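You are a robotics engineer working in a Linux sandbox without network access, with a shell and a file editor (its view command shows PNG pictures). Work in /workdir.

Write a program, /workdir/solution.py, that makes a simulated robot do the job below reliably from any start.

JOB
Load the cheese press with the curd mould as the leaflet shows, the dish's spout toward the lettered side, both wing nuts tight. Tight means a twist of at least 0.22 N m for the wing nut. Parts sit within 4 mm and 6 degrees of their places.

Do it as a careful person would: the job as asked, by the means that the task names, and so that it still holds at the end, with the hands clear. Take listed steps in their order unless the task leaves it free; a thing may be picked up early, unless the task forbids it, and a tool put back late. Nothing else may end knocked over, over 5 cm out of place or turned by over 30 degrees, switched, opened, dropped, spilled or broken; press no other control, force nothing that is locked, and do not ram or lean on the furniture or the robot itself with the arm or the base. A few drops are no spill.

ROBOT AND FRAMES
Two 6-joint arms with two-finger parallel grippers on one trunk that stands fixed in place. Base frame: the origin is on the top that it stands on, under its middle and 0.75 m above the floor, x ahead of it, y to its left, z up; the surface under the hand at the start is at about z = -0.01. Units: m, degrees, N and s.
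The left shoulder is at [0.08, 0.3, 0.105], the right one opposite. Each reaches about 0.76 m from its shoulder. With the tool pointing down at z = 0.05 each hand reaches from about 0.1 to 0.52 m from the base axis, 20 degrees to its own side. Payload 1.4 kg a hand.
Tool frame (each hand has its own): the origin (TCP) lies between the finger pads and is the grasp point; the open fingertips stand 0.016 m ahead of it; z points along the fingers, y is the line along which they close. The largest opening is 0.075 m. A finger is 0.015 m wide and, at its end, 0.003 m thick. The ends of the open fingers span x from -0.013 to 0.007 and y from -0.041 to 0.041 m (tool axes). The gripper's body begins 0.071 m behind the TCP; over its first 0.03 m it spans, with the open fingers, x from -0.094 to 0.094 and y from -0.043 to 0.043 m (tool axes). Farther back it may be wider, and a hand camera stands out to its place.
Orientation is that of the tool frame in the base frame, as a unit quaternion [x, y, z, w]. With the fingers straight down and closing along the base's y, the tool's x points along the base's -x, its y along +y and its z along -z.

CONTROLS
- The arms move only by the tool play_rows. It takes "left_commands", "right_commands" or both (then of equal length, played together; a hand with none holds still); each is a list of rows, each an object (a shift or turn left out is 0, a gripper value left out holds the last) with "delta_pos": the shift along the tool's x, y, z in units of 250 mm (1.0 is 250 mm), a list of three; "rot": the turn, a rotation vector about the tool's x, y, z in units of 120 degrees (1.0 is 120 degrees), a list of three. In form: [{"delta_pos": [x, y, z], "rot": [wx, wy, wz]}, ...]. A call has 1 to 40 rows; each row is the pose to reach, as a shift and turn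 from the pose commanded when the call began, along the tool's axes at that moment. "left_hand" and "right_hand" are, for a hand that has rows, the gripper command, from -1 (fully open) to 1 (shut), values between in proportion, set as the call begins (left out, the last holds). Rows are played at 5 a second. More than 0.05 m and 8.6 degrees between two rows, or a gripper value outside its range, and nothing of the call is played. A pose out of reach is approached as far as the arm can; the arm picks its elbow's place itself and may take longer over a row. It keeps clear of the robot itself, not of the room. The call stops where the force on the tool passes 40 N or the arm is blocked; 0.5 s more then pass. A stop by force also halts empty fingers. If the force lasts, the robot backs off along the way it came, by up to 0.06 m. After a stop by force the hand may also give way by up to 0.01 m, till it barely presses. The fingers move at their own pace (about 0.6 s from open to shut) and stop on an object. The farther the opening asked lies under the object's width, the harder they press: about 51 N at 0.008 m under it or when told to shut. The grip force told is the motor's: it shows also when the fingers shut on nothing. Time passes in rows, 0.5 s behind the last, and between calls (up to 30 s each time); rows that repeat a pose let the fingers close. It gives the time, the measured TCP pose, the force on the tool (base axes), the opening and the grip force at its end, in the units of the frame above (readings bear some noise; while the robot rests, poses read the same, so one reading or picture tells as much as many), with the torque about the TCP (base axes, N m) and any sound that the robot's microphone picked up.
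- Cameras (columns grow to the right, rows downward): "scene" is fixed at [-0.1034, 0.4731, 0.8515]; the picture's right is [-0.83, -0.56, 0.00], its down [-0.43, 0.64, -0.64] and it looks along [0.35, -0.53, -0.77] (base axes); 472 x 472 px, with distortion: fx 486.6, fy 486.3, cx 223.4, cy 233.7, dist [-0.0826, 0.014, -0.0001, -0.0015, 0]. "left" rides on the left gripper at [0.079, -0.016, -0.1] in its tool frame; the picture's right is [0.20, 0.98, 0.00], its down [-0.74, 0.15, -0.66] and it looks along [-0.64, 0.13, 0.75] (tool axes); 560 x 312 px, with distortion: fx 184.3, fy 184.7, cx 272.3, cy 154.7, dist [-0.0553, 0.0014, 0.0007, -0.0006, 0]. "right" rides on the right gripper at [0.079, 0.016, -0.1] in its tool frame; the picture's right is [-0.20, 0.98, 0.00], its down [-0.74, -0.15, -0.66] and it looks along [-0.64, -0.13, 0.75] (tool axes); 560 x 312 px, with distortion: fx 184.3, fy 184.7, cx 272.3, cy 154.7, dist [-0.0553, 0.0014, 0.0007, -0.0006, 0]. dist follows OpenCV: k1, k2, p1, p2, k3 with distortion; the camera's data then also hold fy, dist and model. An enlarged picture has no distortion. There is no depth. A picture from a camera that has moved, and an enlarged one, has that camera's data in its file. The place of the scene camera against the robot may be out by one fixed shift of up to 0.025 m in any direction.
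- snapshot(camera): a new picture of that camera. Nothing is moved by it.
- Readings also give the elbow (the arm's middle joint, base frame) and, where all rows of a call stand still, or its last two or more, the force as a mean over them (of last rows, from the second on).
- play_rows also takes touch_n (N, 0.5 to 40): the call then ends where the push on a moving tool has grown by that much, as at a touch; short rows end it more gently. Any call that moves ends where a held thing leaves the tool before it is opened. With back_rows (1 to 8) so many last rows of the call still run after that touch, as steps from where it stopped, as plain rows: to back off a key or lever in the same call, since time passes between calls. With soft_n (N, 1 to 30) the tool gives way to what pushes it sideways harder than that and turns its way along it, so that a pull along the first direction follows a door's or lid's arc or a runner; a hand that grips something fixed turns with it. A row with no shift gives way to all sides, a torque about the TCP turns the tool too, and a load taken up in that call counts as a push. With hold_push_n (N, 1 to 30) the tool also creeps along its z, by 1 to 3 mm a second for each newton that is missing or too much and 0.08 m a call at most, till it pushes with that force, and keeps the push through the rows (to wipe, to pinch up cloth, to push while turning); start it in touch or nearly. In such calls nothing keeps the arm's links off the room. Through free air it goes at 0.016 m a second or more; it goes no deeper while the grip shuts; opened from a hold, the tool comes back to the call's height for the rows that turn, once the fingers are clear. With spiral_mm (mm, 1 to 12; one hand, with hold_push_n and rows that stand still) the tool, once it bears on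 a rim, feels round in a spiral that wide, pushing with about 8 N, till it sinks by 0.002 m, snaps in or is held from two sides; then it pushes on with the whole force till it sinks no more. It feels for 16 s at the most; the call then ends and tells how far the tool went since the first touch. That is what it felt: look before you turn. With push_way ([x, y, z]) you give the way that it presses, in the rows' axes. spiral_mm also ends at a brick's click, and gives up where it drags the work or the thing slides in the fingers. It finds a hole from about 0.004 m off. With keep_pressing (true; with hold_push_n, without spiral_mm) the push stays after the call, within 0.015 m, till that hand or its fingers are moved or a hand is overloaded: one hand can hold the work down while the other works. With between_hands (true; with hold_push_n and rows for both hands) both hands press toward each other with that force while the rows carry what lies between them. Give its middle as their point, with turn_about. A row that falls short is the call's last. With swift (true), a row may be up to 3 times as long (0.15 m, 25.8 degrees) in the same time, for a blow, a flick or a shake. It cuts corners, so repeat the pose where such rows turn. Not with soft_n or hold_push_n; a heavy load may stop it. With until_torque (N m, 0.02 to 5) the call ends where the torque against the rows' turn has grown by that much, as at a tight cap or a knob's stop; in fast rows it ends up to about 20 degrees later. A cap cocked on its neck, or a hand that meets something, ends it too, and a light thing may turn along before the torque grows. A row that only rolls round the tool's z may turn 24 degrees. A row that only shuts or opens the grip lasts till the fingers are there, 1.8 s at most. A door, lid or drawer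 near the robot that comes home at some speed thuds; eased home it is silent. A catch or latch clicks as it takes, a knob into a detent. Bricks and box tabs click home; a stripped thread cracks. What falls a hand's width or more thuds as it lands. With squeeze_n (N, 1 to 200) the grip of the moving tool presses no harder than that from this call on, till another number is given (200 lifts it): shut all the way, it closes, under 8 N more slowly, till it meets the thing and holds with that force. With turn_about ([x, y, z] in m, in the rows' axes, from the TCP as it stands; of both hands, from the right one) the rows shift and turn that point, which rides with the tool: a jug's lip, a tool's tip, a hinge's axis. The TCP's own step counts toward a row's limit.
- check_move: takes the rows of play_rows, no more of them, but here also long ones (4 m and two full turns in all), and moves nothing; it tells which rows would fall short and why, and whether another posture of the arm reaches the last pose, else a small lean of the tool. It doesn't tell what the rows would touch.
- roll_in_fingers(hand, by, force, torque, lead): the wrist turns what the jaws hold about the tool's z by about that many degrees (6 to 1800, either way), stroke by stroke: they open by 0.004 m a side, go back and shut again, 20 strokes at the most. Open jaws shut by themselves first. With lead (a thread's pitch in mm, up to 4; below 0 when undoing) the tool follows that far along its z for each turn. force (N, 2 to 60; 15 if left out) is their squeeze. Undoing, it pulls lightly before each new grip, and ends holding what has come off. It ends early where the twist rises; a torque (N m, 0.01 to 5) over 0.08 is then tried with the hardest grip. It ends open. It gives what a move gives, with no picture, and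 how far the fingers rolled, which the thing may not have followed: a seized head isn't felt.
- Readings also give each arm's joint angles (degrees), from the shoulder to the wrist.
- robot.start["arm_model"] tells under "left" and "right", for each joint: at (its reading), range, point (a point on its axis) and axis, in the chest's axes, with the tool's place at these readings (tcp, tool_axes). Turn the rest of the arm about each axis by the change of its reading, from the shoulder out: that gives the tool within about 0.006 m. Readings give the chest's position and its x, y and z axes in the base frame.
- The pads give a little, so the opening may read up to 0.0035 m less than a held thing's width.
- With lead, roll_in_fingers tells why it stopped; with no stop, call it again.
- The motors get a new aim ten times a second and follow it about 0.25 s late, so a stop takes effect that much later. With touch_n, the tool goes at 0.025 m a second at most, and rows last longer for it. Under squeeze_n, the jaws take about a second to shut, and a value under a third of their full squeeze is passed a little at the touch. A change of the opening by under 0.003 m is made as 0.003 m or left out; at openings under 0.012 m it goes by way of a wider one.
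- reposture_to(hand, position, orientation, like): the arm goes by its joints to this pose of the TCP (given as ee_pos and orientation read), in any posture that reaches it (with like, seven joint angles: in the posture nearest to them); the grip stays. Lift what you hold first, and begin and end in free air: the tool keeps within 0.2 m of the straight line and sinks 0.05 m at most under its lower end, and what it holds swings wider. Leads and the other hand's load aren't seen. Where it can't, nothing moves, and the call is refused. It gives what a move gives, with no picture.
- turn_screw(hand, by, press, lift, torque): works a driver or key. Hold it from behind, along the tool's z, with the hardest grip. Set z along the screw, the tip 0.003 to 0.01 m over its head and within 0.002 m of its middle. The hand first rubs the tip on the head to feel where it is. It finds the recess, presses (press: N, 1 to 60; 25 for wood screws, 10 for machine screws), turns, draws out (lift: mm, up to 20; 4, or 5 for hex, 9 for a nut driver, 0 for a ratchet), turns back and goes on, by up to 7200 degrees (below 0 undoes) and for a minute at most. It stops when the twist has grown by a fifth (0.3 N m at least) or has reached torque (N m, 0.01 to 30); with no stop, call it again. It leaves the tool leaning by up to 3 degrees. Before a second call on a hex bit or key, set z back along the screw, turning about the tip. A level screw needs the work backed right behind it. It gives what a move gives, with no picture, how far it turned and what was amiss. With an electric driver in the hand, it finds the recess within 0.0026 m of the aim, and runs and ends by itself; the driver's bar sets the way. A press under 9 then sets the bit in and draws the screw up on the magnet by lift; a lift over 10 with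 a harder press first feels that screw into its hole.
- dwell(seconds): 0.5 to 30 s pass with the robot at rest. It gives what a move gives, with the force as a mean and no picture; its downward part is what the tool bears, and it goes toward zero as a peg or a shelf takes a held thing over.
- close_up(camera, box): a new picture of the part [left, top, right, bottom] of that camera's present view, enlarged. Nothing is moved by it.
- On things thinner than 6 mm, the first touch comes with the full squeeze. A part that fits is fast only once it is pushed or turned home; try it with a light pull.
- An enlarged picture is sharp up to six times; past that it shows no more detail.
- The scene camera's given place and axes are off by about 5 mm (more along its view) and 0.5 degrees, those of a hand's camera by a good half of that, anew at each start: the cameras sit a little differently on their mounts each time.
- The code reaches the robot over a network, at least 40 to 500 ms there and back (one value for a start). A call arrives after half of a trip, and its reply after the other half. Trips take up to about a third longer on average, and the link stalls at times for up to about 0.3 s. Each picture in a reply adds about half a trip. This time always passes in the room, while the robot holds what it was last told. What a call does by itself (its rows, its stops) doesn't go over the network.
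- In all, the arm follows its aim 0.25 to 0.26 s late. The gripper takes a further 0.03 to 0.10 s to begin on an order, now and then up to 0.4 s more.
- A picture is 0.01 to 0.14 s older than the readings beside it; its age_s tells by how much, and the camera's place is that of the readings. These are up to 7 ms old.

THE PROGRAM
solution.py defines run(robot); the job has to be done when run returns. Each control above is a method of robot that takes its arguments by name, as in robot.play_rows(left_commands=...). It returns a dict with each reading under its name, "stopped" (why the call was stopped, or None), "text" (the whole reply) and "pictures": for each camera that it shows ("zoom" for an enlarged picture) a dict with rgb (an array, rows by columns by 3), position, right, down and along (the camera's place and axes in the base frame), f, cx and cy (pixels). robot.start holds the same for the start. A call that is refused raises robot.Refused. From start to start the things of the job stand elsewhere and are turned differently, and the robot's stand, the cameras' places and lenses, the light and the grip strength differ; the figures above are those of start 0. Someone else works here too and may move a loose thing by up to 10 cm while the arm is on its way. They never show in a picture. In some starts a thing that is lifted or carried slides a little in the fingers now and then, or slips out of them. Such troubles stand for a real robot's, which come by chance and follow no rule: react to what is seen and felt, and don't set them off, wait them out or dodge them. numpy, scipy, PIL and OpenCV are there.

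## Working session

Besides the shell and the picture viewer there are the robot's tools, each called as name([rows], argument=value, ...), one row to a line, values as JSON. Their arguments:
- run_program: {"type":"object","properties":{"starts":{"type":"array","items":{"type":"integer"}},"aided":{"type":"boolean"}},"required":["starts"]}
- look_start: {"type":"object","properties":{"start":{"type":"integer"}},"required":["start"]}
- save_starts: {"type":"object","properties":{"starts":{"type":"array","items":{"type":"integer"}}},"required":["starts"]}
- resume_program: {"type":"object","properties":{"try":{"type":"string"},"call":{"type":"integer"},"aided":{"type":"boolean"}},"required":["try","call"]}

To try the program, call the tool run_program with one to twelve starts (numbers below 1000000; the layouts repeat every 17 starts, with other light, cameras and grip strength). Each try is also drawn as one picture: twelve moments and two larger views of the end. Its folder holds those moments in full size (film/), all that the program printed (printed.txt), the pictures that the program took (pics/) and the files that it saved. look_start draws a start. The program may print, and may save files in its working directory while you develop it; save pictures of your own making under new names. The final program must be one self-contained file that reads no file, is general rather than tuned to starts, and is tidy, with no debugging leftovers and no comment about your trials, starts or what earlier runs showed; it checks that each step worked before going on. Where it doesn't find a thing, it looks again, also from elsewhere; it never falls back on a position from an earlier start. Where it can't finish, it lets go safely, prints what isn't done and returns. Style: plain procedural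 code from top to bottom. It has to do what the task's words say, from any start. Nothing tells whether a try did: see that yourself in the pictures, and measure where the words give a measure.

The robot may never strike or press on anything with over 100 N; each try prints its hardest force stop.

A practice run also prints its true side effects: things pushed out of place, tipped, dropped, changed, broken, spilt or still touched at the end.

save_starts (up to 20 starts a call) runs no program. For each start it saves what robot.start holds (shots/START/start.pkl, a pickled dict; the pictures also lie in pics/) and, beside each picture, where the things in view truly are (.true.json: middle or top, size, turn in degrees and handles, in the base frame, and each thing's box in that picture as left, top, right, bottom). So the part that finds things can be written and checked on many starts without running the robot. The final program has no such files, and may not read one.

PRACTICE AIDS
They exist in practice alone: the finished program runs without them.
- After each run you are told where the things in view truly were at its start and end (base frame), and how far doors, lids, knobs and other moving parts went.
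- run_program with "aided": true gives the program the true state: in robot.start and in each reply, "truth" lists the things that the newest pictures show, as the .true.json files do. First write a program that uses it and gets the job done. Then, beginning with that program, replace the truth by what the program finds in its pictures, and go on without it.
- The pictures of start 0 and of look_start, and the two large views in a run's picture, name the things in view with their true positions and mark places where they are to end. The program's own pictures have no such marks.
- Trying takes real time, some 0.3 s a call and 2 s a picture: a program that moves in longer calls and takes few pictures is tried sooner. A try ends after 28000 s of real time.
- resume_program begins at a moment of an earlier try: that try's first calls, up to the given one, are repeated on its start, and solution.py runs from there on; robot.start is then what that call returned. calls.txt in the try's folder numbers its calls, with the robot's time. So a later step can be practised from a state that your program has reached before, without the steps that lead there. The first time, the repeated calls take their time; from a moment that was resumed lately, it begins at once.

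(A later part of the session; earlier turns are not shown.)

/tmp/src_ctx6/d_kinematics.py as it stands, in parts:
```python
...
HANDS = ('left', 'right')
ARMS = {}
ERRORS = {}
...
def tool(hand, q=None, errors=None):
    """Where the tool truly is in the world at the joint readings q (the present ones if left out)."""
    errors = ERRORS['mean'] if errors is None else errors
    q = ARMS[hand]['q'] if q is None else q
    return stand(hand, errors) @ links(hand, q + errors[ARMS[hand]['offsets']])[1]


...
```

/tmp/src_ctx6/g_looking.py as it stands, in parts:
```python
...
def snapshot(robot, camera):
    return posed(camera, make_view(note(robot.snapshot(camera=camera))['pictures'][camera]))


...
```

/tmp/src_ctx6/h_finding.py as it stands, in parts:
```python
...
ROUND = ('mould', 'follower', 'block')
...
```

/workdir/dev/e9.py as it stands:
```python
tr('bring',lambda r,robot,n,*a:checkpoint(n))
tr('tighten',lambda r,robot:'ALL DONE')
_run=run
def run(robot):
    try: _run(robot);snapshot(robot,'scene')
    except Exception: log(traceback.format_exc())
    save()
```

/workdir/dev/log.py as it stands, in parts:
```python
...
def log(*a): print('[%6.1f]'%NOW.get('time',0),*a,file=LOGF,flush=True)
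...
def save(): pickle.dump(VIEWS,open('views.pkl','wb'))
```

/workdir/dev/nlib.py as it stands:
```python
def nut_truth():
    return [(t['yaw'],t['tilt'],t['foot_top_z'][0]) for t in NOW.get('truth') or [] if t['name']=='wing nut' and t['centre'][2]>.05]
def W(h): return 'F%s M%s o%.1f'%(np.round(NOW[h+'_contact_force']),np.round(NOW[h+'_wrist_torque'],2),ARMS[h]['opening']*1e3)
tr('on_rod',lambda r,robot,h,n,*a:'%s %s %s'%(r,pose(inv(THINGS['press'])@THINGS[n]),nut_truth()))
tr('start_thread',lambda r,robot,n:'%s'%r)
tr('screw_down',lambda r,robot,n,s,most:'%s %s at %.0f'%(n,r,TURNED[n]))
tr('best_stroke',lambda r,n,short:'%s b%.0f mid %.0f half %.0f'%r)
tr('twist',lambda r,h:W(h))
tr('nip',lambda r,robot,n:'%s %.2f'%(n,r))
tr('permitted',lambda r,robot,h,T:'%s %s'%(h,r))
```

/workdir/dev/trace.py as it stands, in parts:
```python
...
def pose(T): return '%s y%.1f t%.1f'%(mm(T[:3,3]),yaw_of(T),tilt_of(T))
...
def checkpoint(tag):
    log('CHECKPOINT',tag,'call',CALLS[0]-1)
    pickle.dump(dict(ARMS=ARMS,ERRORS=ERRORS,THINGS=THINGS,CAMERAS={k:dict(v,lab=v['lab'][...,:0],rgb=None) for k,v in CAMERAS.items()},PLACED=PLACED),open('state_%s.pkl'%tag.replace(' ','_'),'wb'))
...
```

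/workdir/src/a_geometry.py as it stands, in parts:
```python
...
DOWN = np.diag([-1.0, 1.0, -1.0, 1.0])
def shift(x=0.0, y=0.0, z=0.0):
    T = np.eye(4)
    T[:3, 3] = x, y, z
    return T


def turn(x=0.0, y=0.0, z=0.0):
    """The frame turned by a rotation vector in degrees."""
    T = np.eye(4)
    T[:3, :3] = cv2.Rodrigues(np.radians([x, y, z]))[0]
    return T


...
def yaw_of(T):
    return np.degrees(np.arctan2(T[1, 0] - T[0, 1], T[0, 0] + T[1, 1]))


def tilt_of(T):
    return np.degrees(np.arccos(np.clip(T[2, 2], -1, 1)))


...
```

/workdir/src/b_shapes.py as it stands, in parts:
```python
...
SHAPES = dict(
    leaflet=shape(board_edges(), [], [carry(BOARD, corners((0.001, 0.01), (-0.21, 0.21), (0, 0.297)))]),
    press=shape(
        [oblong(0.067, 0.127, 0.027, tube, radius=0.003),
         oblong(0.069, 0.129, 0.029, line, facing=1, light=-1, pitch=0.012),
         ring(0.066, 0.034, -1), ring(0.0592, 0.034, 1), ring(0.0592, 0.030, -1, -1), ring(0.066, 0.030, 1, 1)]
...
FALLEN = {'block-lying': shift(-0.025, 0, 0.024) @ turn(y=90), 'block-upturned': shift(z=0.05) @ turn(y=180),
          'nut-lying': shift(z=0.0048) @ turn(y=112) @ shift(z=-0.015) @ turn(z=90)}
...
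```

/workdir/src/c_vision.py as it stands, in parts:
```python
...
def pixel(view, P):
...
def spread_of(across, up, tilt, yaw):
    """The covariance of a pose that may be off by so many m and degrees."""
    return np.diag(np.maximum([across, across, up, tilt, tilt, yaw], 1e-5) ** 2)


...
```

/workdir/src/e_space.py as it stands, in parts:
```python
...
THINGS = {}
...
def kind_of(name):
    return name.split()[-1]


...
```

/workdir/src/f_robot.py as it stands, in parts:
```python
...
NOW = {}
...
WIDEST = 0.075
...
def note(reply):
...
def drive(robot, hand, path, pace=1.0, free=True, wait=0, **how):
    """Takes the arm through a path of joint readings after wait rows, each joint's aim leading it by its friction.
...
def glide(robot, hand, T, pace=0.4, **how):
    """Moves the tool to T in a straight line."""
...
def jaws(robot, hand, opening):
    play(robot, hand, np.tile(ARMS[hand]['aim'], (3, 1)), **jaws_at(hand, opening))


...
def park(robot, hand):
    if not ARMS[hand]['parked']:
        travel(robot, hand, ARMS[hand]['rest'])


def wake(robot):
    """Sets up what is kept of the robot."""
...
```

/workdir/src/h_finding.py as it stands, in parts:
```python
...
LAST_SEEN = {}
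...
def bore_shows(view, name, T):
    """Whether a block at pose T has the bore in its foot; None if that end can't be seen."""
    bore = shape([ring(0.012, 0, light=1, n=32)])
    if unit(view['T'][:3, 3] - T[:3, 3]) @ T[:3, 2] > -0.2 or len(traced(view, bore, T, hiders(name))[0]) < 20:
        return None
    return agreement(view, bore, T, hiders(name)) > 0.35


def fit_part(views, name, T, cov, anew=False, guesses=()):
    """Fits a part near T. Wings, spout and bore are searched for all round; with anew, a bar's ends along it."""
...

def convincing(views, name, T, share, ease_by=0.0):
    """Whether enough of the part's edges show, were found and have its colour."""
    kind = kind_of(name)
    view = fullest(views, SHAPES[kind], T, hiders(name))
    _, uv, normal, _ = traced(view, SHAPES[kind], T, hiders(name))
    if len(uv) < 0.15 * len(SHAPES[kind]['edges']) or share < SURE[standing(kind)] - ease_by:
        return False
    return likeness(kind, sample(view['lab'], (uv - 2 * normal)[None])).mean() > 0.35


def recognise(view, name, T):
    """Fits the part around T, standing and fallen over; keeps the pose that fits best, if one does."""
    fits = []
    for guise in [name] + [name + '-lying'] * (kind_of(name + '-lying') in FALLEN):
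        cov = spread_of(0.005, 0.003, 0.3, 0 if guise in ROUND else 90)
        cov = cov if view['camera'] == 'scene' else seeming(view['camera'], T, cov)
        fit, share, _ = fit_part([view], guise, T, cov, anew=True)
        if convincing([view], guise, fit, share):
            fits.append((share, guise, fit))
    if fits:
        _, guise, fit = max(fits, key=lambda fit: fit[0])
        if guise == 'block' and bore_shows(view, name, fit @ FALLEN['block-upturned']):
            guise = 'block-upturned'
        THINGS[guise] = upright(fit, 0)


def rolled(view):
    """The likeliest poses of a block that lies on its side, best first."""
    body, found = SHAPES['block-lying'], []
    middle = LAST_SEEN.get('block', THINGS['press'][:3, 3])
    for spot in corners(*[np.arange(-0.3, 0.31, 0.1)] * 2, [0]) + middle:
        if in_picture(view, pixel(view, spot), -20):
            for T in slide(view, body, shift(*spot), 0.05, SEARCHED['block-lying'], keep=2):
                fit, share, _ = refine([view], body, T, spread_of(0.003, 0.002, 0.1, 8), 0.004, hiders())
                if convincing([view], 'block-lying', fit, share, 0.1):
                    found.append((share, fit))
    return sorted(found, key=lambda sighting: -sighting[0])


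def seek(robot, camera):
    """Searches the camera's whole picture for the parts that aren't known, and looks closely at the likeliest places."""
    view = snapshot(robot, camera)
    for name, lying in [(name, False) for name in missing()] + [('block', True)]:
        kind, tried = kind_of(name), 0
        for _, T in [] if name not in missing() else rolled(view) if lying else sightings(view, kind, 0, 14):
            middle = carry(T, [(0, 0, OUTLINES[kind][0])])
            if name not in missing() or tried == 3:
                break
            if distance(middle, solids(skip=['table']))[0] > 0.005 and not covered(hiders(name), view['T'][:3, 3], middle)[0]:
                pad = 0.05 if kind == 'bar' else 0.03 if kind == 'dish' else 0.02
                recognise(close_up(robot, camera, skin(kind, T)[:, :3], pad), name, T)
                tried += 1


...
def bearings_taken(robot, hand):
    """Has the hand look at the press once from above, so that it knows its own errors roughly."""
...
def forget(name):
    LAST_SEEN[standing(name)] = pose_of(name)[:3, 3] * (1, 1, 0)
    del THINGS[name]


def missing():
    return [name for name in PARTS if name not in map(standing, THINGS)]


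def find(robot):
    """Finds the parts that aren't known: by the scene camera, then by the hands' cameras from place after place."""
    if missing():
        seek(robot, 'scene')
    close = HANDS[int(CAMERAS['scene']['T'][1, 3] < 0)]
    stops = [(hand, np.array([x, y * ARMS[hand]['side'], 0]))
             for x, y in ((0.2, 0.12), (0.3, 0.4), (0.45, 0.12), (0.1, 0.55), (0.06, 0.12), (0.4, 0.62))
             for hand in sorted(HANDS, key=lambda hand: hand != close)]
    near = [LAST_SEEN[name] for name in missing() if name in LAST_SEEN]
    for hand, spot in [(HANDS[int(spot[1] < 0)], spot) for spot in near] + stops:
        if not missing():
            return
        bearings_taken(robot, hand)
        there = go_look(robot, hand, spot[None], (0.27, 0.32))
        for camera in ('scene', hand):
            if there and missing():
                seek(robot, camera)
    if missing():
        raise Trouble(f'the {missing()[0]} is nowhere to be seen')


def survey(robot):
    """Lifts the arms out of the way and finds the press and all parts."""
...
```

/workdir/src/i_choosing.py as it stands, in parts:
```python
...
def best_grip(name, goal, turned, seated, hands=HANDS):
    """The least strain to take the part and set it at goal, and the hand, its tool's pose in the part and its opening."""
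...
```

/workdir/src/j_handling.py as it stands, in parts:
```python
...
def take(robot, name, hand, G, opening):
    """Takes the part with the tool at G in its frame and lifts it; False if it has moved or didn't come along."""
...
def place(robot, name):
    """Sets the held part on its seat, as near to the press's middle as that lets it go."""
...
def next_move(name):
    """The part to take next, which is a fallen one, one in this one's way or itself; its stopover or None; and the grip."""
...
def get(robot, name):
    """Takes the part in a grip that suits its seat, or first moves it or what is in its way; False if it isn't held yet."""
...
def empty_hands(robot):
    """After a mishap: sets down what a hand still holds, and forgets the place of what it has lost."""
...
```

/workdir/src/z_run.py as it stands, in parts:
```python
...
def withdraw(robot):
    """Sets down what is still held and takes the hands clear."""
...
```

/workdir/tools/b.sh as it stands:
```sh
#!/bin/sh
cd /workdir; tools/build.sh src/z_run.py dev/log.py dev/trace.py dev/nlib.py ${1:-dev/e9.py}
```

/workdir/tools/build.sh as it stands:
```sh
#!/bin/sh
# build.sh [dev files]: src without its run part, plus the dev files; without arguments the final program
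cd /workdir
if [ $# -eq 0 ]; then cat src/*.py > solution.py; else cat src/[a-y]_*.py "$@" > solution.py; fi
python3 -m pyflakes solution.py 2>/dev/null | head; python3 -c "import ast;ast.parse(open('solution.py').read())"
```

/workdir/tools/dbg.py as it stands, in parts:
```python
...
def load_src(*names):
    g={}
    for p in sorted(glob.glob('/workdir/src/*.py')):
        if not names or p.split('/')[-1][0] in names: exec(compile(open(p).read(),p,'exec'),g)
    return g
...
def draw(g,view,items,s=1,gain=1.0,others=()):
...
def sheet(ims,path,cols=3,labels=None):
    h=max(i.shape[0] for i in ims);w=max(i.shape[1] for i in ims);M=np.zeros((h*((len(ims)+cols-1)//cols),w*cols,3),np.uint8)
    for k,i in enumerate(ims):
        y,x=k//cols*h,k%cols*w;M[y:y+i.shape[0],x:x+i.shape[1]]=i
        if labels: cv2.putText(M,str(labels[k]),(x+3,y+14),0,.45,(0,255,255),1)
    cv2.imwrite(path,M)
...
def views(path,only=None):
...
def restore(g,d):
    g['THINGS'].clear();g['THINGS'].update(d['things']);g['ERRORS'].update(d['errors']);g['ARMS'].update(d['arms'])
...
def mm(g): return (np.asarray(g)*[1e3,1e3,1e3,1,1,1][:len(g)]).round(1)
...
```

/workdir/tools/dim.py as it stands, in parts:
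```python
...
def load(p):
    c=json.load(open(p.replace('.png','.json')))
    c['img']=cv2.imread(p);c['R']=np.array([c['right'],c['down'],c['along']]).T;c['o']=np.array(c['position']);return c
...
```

```bash
cd /workdir && cat > tools/ev_fallen.py <<'E'
import sys,time;sys.path.insert(0,'/workdir/tools')
from dbg import *
g=load_src();globals().update({k:v for k,v in g.items() if k not in('mm',)});ims=[]
SS=(0,2,4,6,12,15)
for s in SS:
    V=views(f'/workdir/runs/029_start{s}');d=V[-1];v=d['view']
    S=pickle.load(open(f'/workdir/runs/029_start{s}/state_dropped.pkl','rb'));THINGS.clear()
    for k in S:
        if k!='PLACED': g[k].update(S[k])
    forget('block');t0=time.time();R=rolled(v)
    tr=[np.array(t['centre'][:2])+ERRORS['mean'][:2] for t in d['truth'] if 'block' in t['name']]
    print(s,'%.0fs'%(time.time()-t0),[('%.2f'%a,round(1e3*np.linalg.norm(T[:2,3]-tr[0])) if tr else None) for a,T in R[:6]])
    im=draw(g,v,[('block-lying',T) for a,T in R[:4]],1)
    if tr: cv2.circle(im,tuple(int(x) for x in pixel(v,np.r_[tr[0],.024])),26,(255,255,255))
    ims.append(im)
sheet(ims,'/tmp/a.png',3,SS)
E
python3 tools/ev_fallen.py
```

```text
0 8s [('0.57', 284), ('0.57', 281), ('0.57', 284), ('0.55', 204), ('0.53', 317), ('0.49', 311)]
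2 9s [('0.66', 292), ('0.56', 3), ('0.56', 3), ('0.47', 412), ('0.44', 343), ('0.44', 344)]
4 7s [('0.59', 336), ('0.53', 319), ('0.50', 384), ('0.43', 326), ('0.41', 325), ('0.39', 314)]
6 9s [('0.60', 5), ('0.60', 5), ('0.51', 253)]
12 9s [('0.59', 540), ('0.56', 187), ('0.54', 528), ('0.52', 175), ('0.49', 4), ('0.49', 190)]
15 8s [('0.55', 238), ('0.54', 5), ('0.50', 389), ('0.47', 385), ('0.47', 402), ('0.45', 384)]
```

View /tmp/a.png

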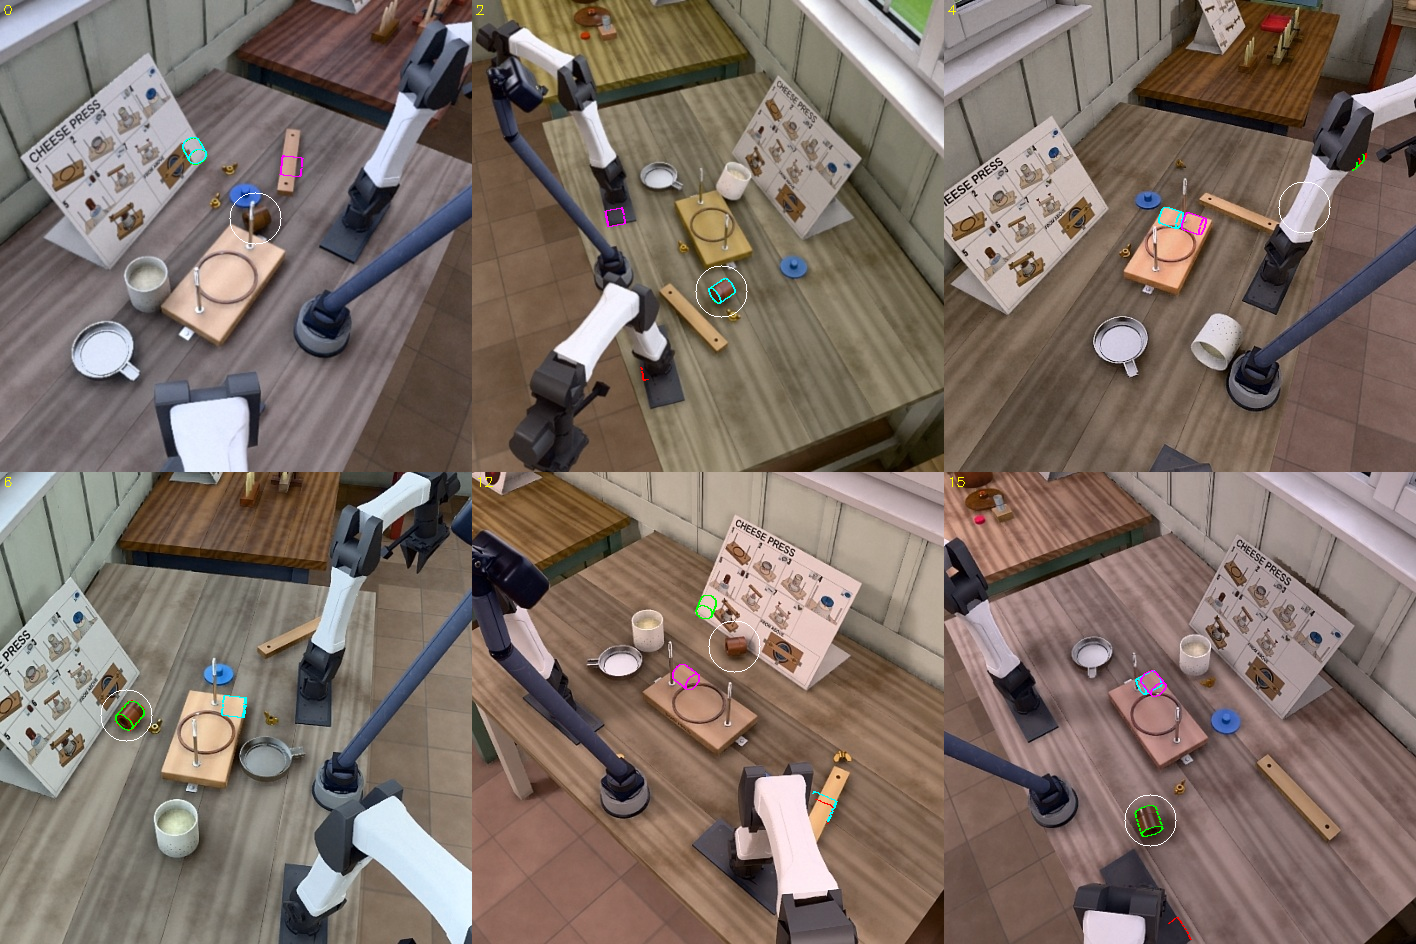

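```bash
cd /workdir && cat > tools/ev_guise.py <<'E'
import sys,time;sys.path.insert(0,'/workdir/tools')
from dbg import *
g=load_src();globals().update({k:v for k,v in g.items() if k not in('mm',)})
for r in sorted(glob.glob('/workdir/runs/02[79]_start*')):
    V=views(r,range(22));out=[]
    for d in V[:22]:
        for name,T,cov,fit,share,_ in d['fits']:
            if kind_of(name) in('nut','block') and d['tag']=='scene' and name not in d['things']:
                restore(g,d);v=d['view'];res=[]
                for guise in (name,name+'-lying'):
                    cov=spread_of(.005,.003,.3,0 if guise in ROUND else 90)
                    f,s,_=fit_part([v],guise,T,cov,anew=True);res.append('%.2f%s'%(s,'*'*bool(convincing([v],guise,f,s))))
                    if guise=='block': res[-1]+=' bore %s'%bore_shows(v,name,f@FALLEN['block-upturned'])
                out.append(kind_of(name)[0]+' '+'/'.join(res))
    print(r[-11:],' | '.join(out),flush=True)
E
time python3 tools/ev_guise.py
```

```text
/027_start1 b 0.17 bore False/0.25 | b 0.74* bore False/0.48* | n 0.66*/0.19 | n 0.53*/0.23
027_start11 b 0.57* bore False/0.22 | n 0.59*/0.14 | n 0.09/0.11 | n 0.14/0.20 | n 0.62*/0.11
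027_start16 b 0.66* bore False/0.47* | n 0.70*/0.43
027_start17 b 0.57* bore False/0.46* | n 0.64*/0.17 | n 0.51*/0.16
027_start20 b 0.62* bore False/0.42 | n 0.64*/0.15 | n 0.61*/0.20
027_start23 b 0.17 bore False/0.18 | b 0.60* bore False/0.41 | n 0.58*/0.20 | n 0.50*/0.18
027_start24 b 0.74* bore None/0.66* | n 0.63*/0.18 | n 0.68*/0.14
027_start25 b 0.61* bore False/0.22 | n 0.62*/0.19 | n 0.59*/0.14
027_start27 b 0.21 bore False/0.21 | b 0.15 bore False/0.23 | b 0.14 bore False/0.25 | n 0.62*/0.19 | n 0.65*/0.18 | b 0.23 bore False/0.23 | b 0.12 bore False/0.12 | b 0.13 bore False/0.19
027_start30 b 0.19 bore False/0.15 | b 0.67* bore False/0.45* | n 0.68*/0.19
027_start32 b 0.68* bore False/0.52* | n 0.65*/0.22 | n 0.58*/0.22
/027_start5 b 0.58* bore False/0.15 | n 0.64*/0.17 | n 0.56*/0.14
/029_start0 b 0.63* bore False/0.37 | n 0.65*/0.16 | n 0.60*/0.17
029_start12 b 0.16 bore False/0.19 | b 0.63* bore False/0.43 | n 0.61*/0.18 | n 0.09/0.11 | n 0.25/0.10
029_start15 b 0.57* bore False/0.14 | n 0.58*/0.14 | n 0.57*/0.21
/029_start2 b 0.62* bore False/0.25 | n 0.59*/0.19 | n 0.58*/0.15
/029_start4 b 0.68* bore False/0.37 | n 0.60*/0.17 | n 0.59*/0.20
/029_start6 b 0.18 bore False/0.19 | b 0.64* bore False/0.49* | n 0.54*/0.17 | n 0.62*/0.23
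/029_start8 b 0.21 bore False/0.36 | b 0.12 bore False/0.20 | b 0.12 bore False/0.23 | n 0.58*/0.19 | n 0.20/0.15 | n 0.21/0.18 | b 0.10 bore False/0.33 | b 0.25 bore None/0.54* | b 0.11 bore False/0.19 | n 0.55*/0.25
/029_start9 b 0.67* bore False/0.30 | n 0.57*/0.22 | n 0.67*/0.17
real	0m56.577s
user	0m56.325s
sys	0m1.075s
```

```bash
cd /workdir && python3 - <<'E'
import sys;sys.path.insert(0,'tools');from sub import *
sub('src/h_finding.py',
('''def convincing(views, name, T, share, ease_by=0.0):
''','''def convincing(views, name, T, share, ease_by=0.0, showing=0.15):
'''),
("len(uv) < 0.15 * len(SHAPES[kind]['edges'])","len(uv) < showing * len(SHAPES[kind]['edges'])"),
("        if convincing([view], guise, fit, share):\n","        if convincing([view], guise, fit, share, showing=0.55 if guise == 'block-lying' else 0.15):\n"),
("if convincing([view], 'block-lying', fit, share, 0.1):","if convincing([view], 'block-lying', fit, share, 0.1, 0.55):"),
('''def seek(robot, camera):
    """Searches the camera's whole picture for the parts that aren't known, and looks closely at the likeliest places."""
''','''def seek(robot, camera, rolled_too):
    """Searches the camera's whole picture for the parts that aren't known, and looks closely at the likeliest places."""
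'''),
("+ [('block', True)]:","+ [('block', True)] * rolled_too:"),
('''def find(robot):
    """Finds the parts that aren't known: by the scene camera, then by the hands' cameras from place after place."""
    if missing():
        seek(robot, 'scene')
''','''def look_around(robot, rolled_too):
    """Looks for the parts that aren't known: by the scene camera, then by the hands' cameras from place after place."""
    seek(robot, 'scene', rolled_too)
'''),
('''                seek(robot, camera)
    if missing():
''','''                seek(robot, camera, rolled_too)


def find(robot):
    """Makes sure that the place of every part is known."""
    for rolled_too in ('block' in LAST_SEEN, True):
        if missing():
            look_around(robot, rolled_too)
    if missing():
'''))
E
cat > dev/d2.py <<'E'
def run(robot):
    try:
        wake(robot);survey(robot)
        rng=np.random.default_rng(int(abs(robot.start['left_ee_pos'][2])*1e5))
        for name in ('first nut','block','second nut'):
            try:
                home=THINGS[name]
                c,hand,G,o=best_grip(name,home,[0.0],False)
                bearings_taken(robot,hand);jaws(robot,hand,o)
                if not take(robot,name,hand,G,o): empty_hands(robot);find(robot);continue
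                h=rng.uniform(.05,.17)
                glide(robot,hand,shift(z=h-.04)@tool(hand),.8)
                q=ARMS[hand]['q'].copy();q[0]+=rng.choice([-8,8])
                drive(robot,hand,[q],.8,**{hand+'_hand':1-2*(ARMS[hand]['opening']+.006)/WIDEST})
                ARMS[hand].update(load=None,sag=ARMS[hand]['light'])
                note(robot.dwell(seconds=2));snapshot(robot,hand)
                log('DROP',name,round(h,2),[(t['tilt'],mm(np.array(t['centre'])-home[:3,3]).round(0).tolist()) for t in NOW['truth'] if kind_of(name) in t['name']])
            except Trouble: pass
        for hand in HANDS: park(robot,hand)
        for name in ('first nut','block','second nut'): forget(name)
        snapshot(robot,'scene');checkpoint('dropped')
        log('BEFORE',[(t['name'],t['tilt'],t['centre']) for t in NOW['truth'] if 'nut' in t['name'] or 'block' in t['name']])
        for k in range(7):
            try:
                empty_hands(robot);find(robot)
                log('FOUND',[(n,pose(T)) for n,T in THINGS.items() if 'nut' in n or 'block' in n])
                if not any('-' in n for n in THINGS): break
                get(robot,'dish')
            except Trouble as t:
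                if 'nowhere' in str(t): break
        withdraw(robot);snapshot(robot,'scene')
        log('AFTER',[(t['name'],t['tilt'],t['centre']) for t in NOW['truth'] if 'nut' in t['name'] or 'block' in t['name']])
    except Exception: log(traceback.format_exc())
    save()
E
cat > /tmp/t.py <<'E'
import sys,time;sys.path.insert(0,'/workdir/tools')
from dbg import *
g=load_src();globals().update({k:v for k,v in g.items() if k not in('mm',)})
S=pickle.load(open(f'/workdir/runs/029_start2/state_dropped.pkl','rb'))
for k in S:
    if k!='PLACED': g[k].update(S[k])
for base,n in (('block','block-lying'),('block','block-upturned'),('first nut','first nut-lying')):
    T=THINGS.pop(base)
    for yaw in (0,90,180,270):
        THINGS[n]=shift(*T[:3,3])@turn(z=yaw);t0=time.time()
        m,a,gr=next_move('dish');print(n,yaw,m,mm(a[:3,3]),'tilt %.0f yaw %.0f'%(tilt_of(a),yaw_of(a)),gr[0],'lean %.0f'%tilt_of(gr[1]@DOWN),'close',gr[1][:3,1].round(1),'%.1fs'%(time.time()-t0), tilt_of(a@FALLEN[kind_of(n)]).round())
    del THINGS[n];THINGS[base]=T
E
python3 /tmp/t.py
```

```text
block-lying 0 block-lying [ 330.  -300.    22.1] tilt 65 yaw 40 right lean 15 close [0. 1. 0.] 2.6s 25.0
block-lying 90 block-lying [ 330.  -300.    22.1] tilt 65 yaw 40 right lean 15 close [0. 1. 0.] 2.6s 25.0
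block-lying 180 block-lying [ 330.  -300.    24.4] tilt 80 yaw 60 right lean 35 close [-0. -1.  0.] 2.6s 10.0
block-lying 270 block-lying [ 330.  -300.    24.4] tilt 80 yaw 60 right lean 40 close [-0. -1.  0.] 2.6s 10.0
block-upturned 0 block-upturned [ 330.  -300.    20.6] tilt 65 yaw 40 right lean 15 close [0. 1. 0.] 1.9s 115.0
block-upturned 90 block-upturned [ 330.  -300.    20.6] tilt 65 yaw 40 right lean 15 close [0. 1. 0.] 2.0s 115.0
block-upturned 180 block-upturned [ 330.  -300.    22.4] tilt 80 yaw 60 right lean 40 close [-0. -1.  0.] 1.9s 100.0
block-upturned 270 block-upturned [ 330.  -300.    22.4] tilt 80 yaw 60 right lean 40 close [-0. -1.  0.] 1.9s 100.0
first nut-lying 0 first nut-lying [ 270.  -360.    17.5] tilt 70 yaw 40 right lean 25 close [0. 1. 0.] 1.9s 42.0
first nut-lying 90 first nut-lying [150.  180.   17.5] tilt 70 yaw 60 left lean 30 close [-0. -1.  0.] 1.8s 42.0
first nut-lying 180 first nut-lying [ 270. -360.   18.] tilt 75 yaw 40 right lean 35 close [-0. -1.  0.] 1.9s 37.0
first nut-lying 270 first nut-lying [ 270.  -360.    18.2] tilt 80 yaw 40 right lean 40 close [-0. -1.  0.] 1.8s 32.0
```

```bash
cd /workdir && tools/b.sh dev/d2.py && python3 -c "import solution"
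```

```text
(no output)
```

run_program(starts=[0,2,3,4,6,7,12,13,14,15], aided=true)

```text
start 0: the program ran to its end; ended at 304 s after 135 calls; force stops 0; side effects: none; picture: runs/030_start0/film.png
truly, at the start (base frame, m): whey dish middle [0.312, 0.274, 0.0], turned -94.0 degrees; curd mould middle [0.341, 0.089, 0.03], turned -20.0 degrees; follower plate middle [0.294, -0.221, 0.004], turned -179.0 degrees; pressure block middle [0.182, -0.227, 0.015], turned 88.0 degrees; press bar middle [0.294, -0.397, -0.001], turned -66.0 degrees; wing nut middle [0.372, -0.166, 0.002], turned 91.0 degrees; wing nut middle [0.414, -0.288, 0.002], turned 56.0 degrees; cheese press leaflet middle [0.563, -0.078, 0.123], turned -85.0 degrees
truly, at the end (base frame, m): whey dish middle [0.312, 0.274, 0.0], turned -94.0 degrees; curd mould middle [0.341, 0.089, 0.03], turned -20.0 degrees; follower plate middle [0.294, -0.221, 0.004], turned -179.0 degrees; pressure block middle [0.138, -0.513, 0.015], turned -153.0 degrees; press bar middle [0.294, -0.397, -0.001], turned -66.0 degrees; wing nut middle [0.37, -0.167, 0.002], turned 117.0 degrees; wing nut middle [0.414, -0.289, 0.002], turned 44.0 degrees

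start 2: the program ran to its end; ended at 426 s after 192 calls; force stops 0; side effects: none; picture: runs/030_start2/film.png
truly, at the start (base frame, m): whey dish middle [0.216, 0.334, 0.005], turned 38.0 degrees; curd mould middle [0.416, 0.234, 0.035], turned 81.0 degrees; follower plate middle [0.491, -0.1, 0.009], turned 47.0 degrees; pressure block middle [0.347, -0.135, 0.02], turned -6.0 degrees; press bar middle [0.178, -0.189, 0.004], turned -65.0 degrees; wing nut middle [0.212, 0.042, 0.007], turned -51.0 degrees; wing nut middle [0.286, -0.21, 0.007], turned -45.0 degrees; cheese press leaflet middle [0.605, 0.216, 0.128], turned -78.0 degrees
truly, at the end (base frame, m): whey dish middle [0.216, 0.334, 0.005], turned 38.0 degrees; curd mould middle [0.416, 0.234, 0.035], turned 81.0 degrees; follower plate middle [0.491, -0.1, 0.009], turned 47.0 degrees; pressure block middle [0.236, -0.189, 0.029], turned -133.0 degrees; press bar middle [0.178, -0.189, 0.004], turned -65.0 degrees; wing nut middle [0.214, 0.044, 0.007], turned -60.0 degrees; wing nut middle [0.282, -0.208, 0.007], turned -33.0 degrees

start 3: the program ran to its end; ended at 410 s after 138 calls; force stops 0; side effects: none; picture: runs/030_start3/film.png
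truly, at the start (base frame, m): whey dish middle [0.345, 0.063, 0.008], turned -79.0 degrees; curd mould middle [0.397, -0.259, 0.038], turned -1.0 degrees; follower plate middle [0.423, -0.554, 0.012], turned -107.0 degrees; pressure block middle [0.381, -0.451, 0.023], turned 60.0 degrees; press bar middle [0.029, -0.546, 0.007], turned -89.0 degrees; wing nut middle [0.367, -0.7, 0.01], turned 50.0 degrees; wing nut middle [0.182, -0.682, 0.01], turned 103.0 degrees
truly, at the end (base frame, m): whey dish middle [0.345, 0.063, 0.008], turned -79.0 degrees; curd mould middle [0.397, -0.259, 0.038], turned -1.0 degrees; follower plate middle [0.416, -0.468, 0.012], turned -108.0 degrees; pressure block middle [0.087, -0.539, 0.023], turned 66.0 degrees; press bar middle [0.029, -0.546, 0.007], turned -89.0 degrees; wing nut middle [0.41, -0.738, 0.01], turned 49.0 degrees; wing nut middle [0.182, -0.681, 0.01], turned 110.0 degrees

start 4: the program ran to its end; ended at 1020 s after 517 calls; force stops 0; side effects: none; picture: runs/030_start4/film.png
truly, at the start (base frame, m): whey dish middle [0.278, 0.055, 0.007], turned -131.0 degrees; curd mould middle [0.167, -0.159, 0.037], turned -108.0 degrees; follower plate middle [0.471, -0.394, 0.011], turned 101.0 degrees; pressure block middle [0.163, -0.571, 0.022], turned 123.0 degrees; press bar middle [0.224, -0.468, 0.006], turned -5.0 degrees; wing nut middle [0.429, -0.191, 0.009], turned 112.0 degrees; wing nut middle [0.434, -0.576, 0.009], turned 146.0 degrees
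truly, at the end (base frame, m):

start 6: the program ran to its end; ended at 261 s after 99 calls; force stops 0; side effects: none; picture: runs/030_start6/film.png
truly, at the start (base frame, m): whey dish middle [0.147, -0.069, 0.007], turned -71.0 degrees; curd mould middle [0.38, 0.159, 0.037], turned 143.0 degrees; follower plate middle [0.306, -0.33, 0.011], turned -6.0 degrees; pressure block middle [0.411, -0.24, 0.022], turned -104.0 degrees; press bar middle [0.115, -0.509, 0.006], turned 43.0 degrees; wing nut middle [0.429, -0.129, 0.009], turned -135.0 degrees; wing nut middle [0.155, -0.194, 0.009], turned -38.0 degrees; cheese press leaflet middle [0.643, -0.129, 0.13], turned -103.0 degrees
truly, at the end (base frame, m): whey dish middle [0.147, -0.069, 0.007], turned -71.0 degrees; curd mould middle [0.38, 0.159, 0.037], turned 143.0 degrees; follower plate middle [0.306, -0.33, 0.011], turned -6.0 degrees; pressure block middle [0.223, -0.288, 0.022], turned -169.0 degrees; press bar middle [0.115, -0.509, 0.006], turned 43.0 degrees; wing nut middle [0.398, -0.201, 0.009], turned -134.0 degrees; wing nut middle [0.157, -0.199, 0.009], turned -34.0 degrees

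start 7: the program ran to its end; ended at 259 s after 119 calls; force stops 0; side effects: none; picture: runs/030_start7/film.png
truly, at the start (base frame, m): whey dish middle [0.169, 0.162, 0.003], turned 117.0 degrees; curd mould middle [0.147, -0.024, 0.033], turned -171.0 degrees; follower plate middle [0.427, -0.233, 0.007], turned 83.0 degrees; pressure block middle [0.141, -0.406, 0.018], turned 8.0 degrees; press bar middle [0.517, -0.414, 0.002], turned 166.0 degrees; wing nut middle [0.106, -0.16, 0.005], turned -55.0 degrees; wing nut middle [0.174, -0.18, 0.005], turned -103.0 degrees; cheese press leaflet middle [0.629, -0.056, 0.126], turned -85.0 degrees
truly, at the end (base frame, m): whey dish middle [0.169, 0.162, 0.003], turned 117.0 degrees; curd mould middle [0.147, -0.024, 0.033], turned -171.0 degrees; follower plate middle [0.427, -0.233, 0.007], turned 83.0 degrees; pressure block middle [0.141, -0.355, 0.017], turned -1.0 degrees; press bar middle [0.517, -0.414, 0.002], turned 166.0 degrees; wing nut middle [0.112, -0.098, 0.005], turned -41.0 degrees; wing nut middle [0.171, -0.181, 0.005], turned -104.0 degrees

start 12: the program ran to its end; ended at 459 s after 190 calls; force stops 0; side effects: none; picture: runs/030_start12/film.png
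truly, at the start (base frame, m): whey dish middle [0.257, 0.326, 0.005], turned -132.0 degrees; curd mould middle [0.432, 0.342, 0.035], turned -54.0 degrees; follower plate middle [0.221, -0.193, 0.009], turned 62.0 degrees; pressure block middle [0.469, -0.024, 0.02], turned -56.0 degrees; press bar middle [0.263, -0.34, 0.004], turned 14.0 degrees; wing nut middle [0.383, -0.253, 0.006], turned 179.0 degrees; cheese press leaflet middle [0.641, 0.103, 0.127], turned -94.0 degrees
truly, at the end (base frame, m): whey dish middle [0.257, 0.326, 0.005], turned -132.0 degrees; curd mould middle [0.432, 0.342, 0.035], turned -54.0 degrees; pressure block middle [0.283, 0.42, 0.02], turned 78.0 degrees; press bar middle [0.263, -0.341, 0.004], turned 13.0 degrees; wing nut middle [0.055, 0.08, 0.006], turned -120.0 degrees; wing nut middle [0.358, -0.276, 0.003], turned 143.0 degrees

start 13: the program ran to its end; ended at 219 s after 113 calls; force stops 0; side effects: none; picture: runs/030_start13/film.png
truly, at the start (base frame, m): whey dish middle [0.331, 0.332, 0.003], turned -107.0 degrees; curd mould middle [0.161, 0.111, 0.033], turned -86.0 degrees; follower plate middle [0.465, 0.102, 0.007], turned 107.0 degrees; pressure block middle [0.43, -0.315, 0.018], turned -12.0 degrees; press bar middle [0.421, -0.119, 0.002], turned 95.0 degrees; wing nut middle [0.064, -0.147, 0.005], turned -165.0 degrees; wing nut middle [0.321, -0.222, 0.005], turned 47.0 degrees; cheese press leaflet middle [0.659, 0.11, 0.126], turned -89.0 degrees
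truly, at the end (base frame, m): whey dish middle [0.331, 0.332, 0.003], turned -107.0 degrees; curd mould middle [0.161, 0.111, 0.033], turned -86.0 degrees; follower plate middle [0.465, 0.102, 0.007], turned 107.0 degrees; pressure block middle [0.216, -0.209, 0.018], turned -73.0 degrees; press bar middle [0.421, -0.119, 0.002], turned 95.0 degrees; wing nut middle [0.063, -0.143, 0.005], turned -170.0 degrees; wing nut middle [0.321, -0.223, 0.005], turned 47.0 degrees

start 14: the program ran to its end; ended at 377 s after 140 calls; force stops 0; side effects: curd block on the floor; picture: runs/030_start14/film.png
truly, at the start (base frame, m): whey dish middle [0.407, 0.375, 0.005], turned 44.0 degrees; curd mould middle [0.403, 0.202, 0.035], turned 90.0 degrees; follower plate middle [0.416, -0.012, 0.009], turned 60.0 degrees; pressure block middle [0.032, -0.123, 0.02], turned 11.0 degrees; press bar middle [0.255, -0.346, 0.004], turned -4.0 degrees; wing nut middle [0.193, -0.18, 0.007], turned -123.0 degrees; wing nut middle [0.392, -0.185, 0.007], turned 37.0 degrees; cheese press leaflet middle [0.624, -0.076, 0.128], turned -87.0 degrees
truly, at the end (base frame, m): whey dish middle [0.407, 0.375, 0.005], turned 44.0 degrees; curd mould middle [0.403, 0.202, 0.035], turned 90.0 degrees; follower plate middle [0.416, -0.012, 0.009], turned 60.0 degrees; press bar middle [0.255, -0.346, 0.004], turned -4.0 degrees; wing nut middle [0.193, -0.18, 0.007], turned -123.0 degrees; wing nut middle [0.392, -0.185, 0.007], turned 38.0 degrees

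start 15: the program ran to its end; ended at 272 s after 119 calls; force stops 0; side effects: none; picture: runs/030_start15/film.png
truly, at the start (base frame, m): whey dish middle [0.283, 0.343, 0.004], turned -28.0 degrees; curd mould middle [0.448, 0.205, 0.034], turned -88.0 degrees; follower plate middle [0.473, -0.035, 0.008], turned -94.0 degrees; pressure block middle [0.174, -0.14, 0.019], turned -104.0 degrees; press bar middle [0.479, -0.296, 0.003], turned 93.0 degrees; wing nut middle [0.46, 0.102, 0.005], turned -112.0 degrees; wing nut middle [0.269, -0.125, 0.005], turned 44.0 degrees; cheese press leaflet middle [0.692, 0.096, 0.127], turned -90.0 degrees
truly, at the end (base frame, m): whey dish middle [0.283, 0.343, 0.004], turned -28.0 degrees; curd mould middle [0.448, 0.205, 0.034], turned -88.0 degrees; follower plate middle [0.473, -0.035, 0.008], turned -94.0 degrees; pressure block middle [0.246, -0.23, 0.019], turned 173.0 degrees; press bar middle [0.479, -0.296, 0.003], turned 93.0 degrees; wing nut middle [0.499, 0.068, 0.006], turned 87.0 degrees; wing nut middle [0.269, -0.126, 0.006], turned 45.0 degrees
```

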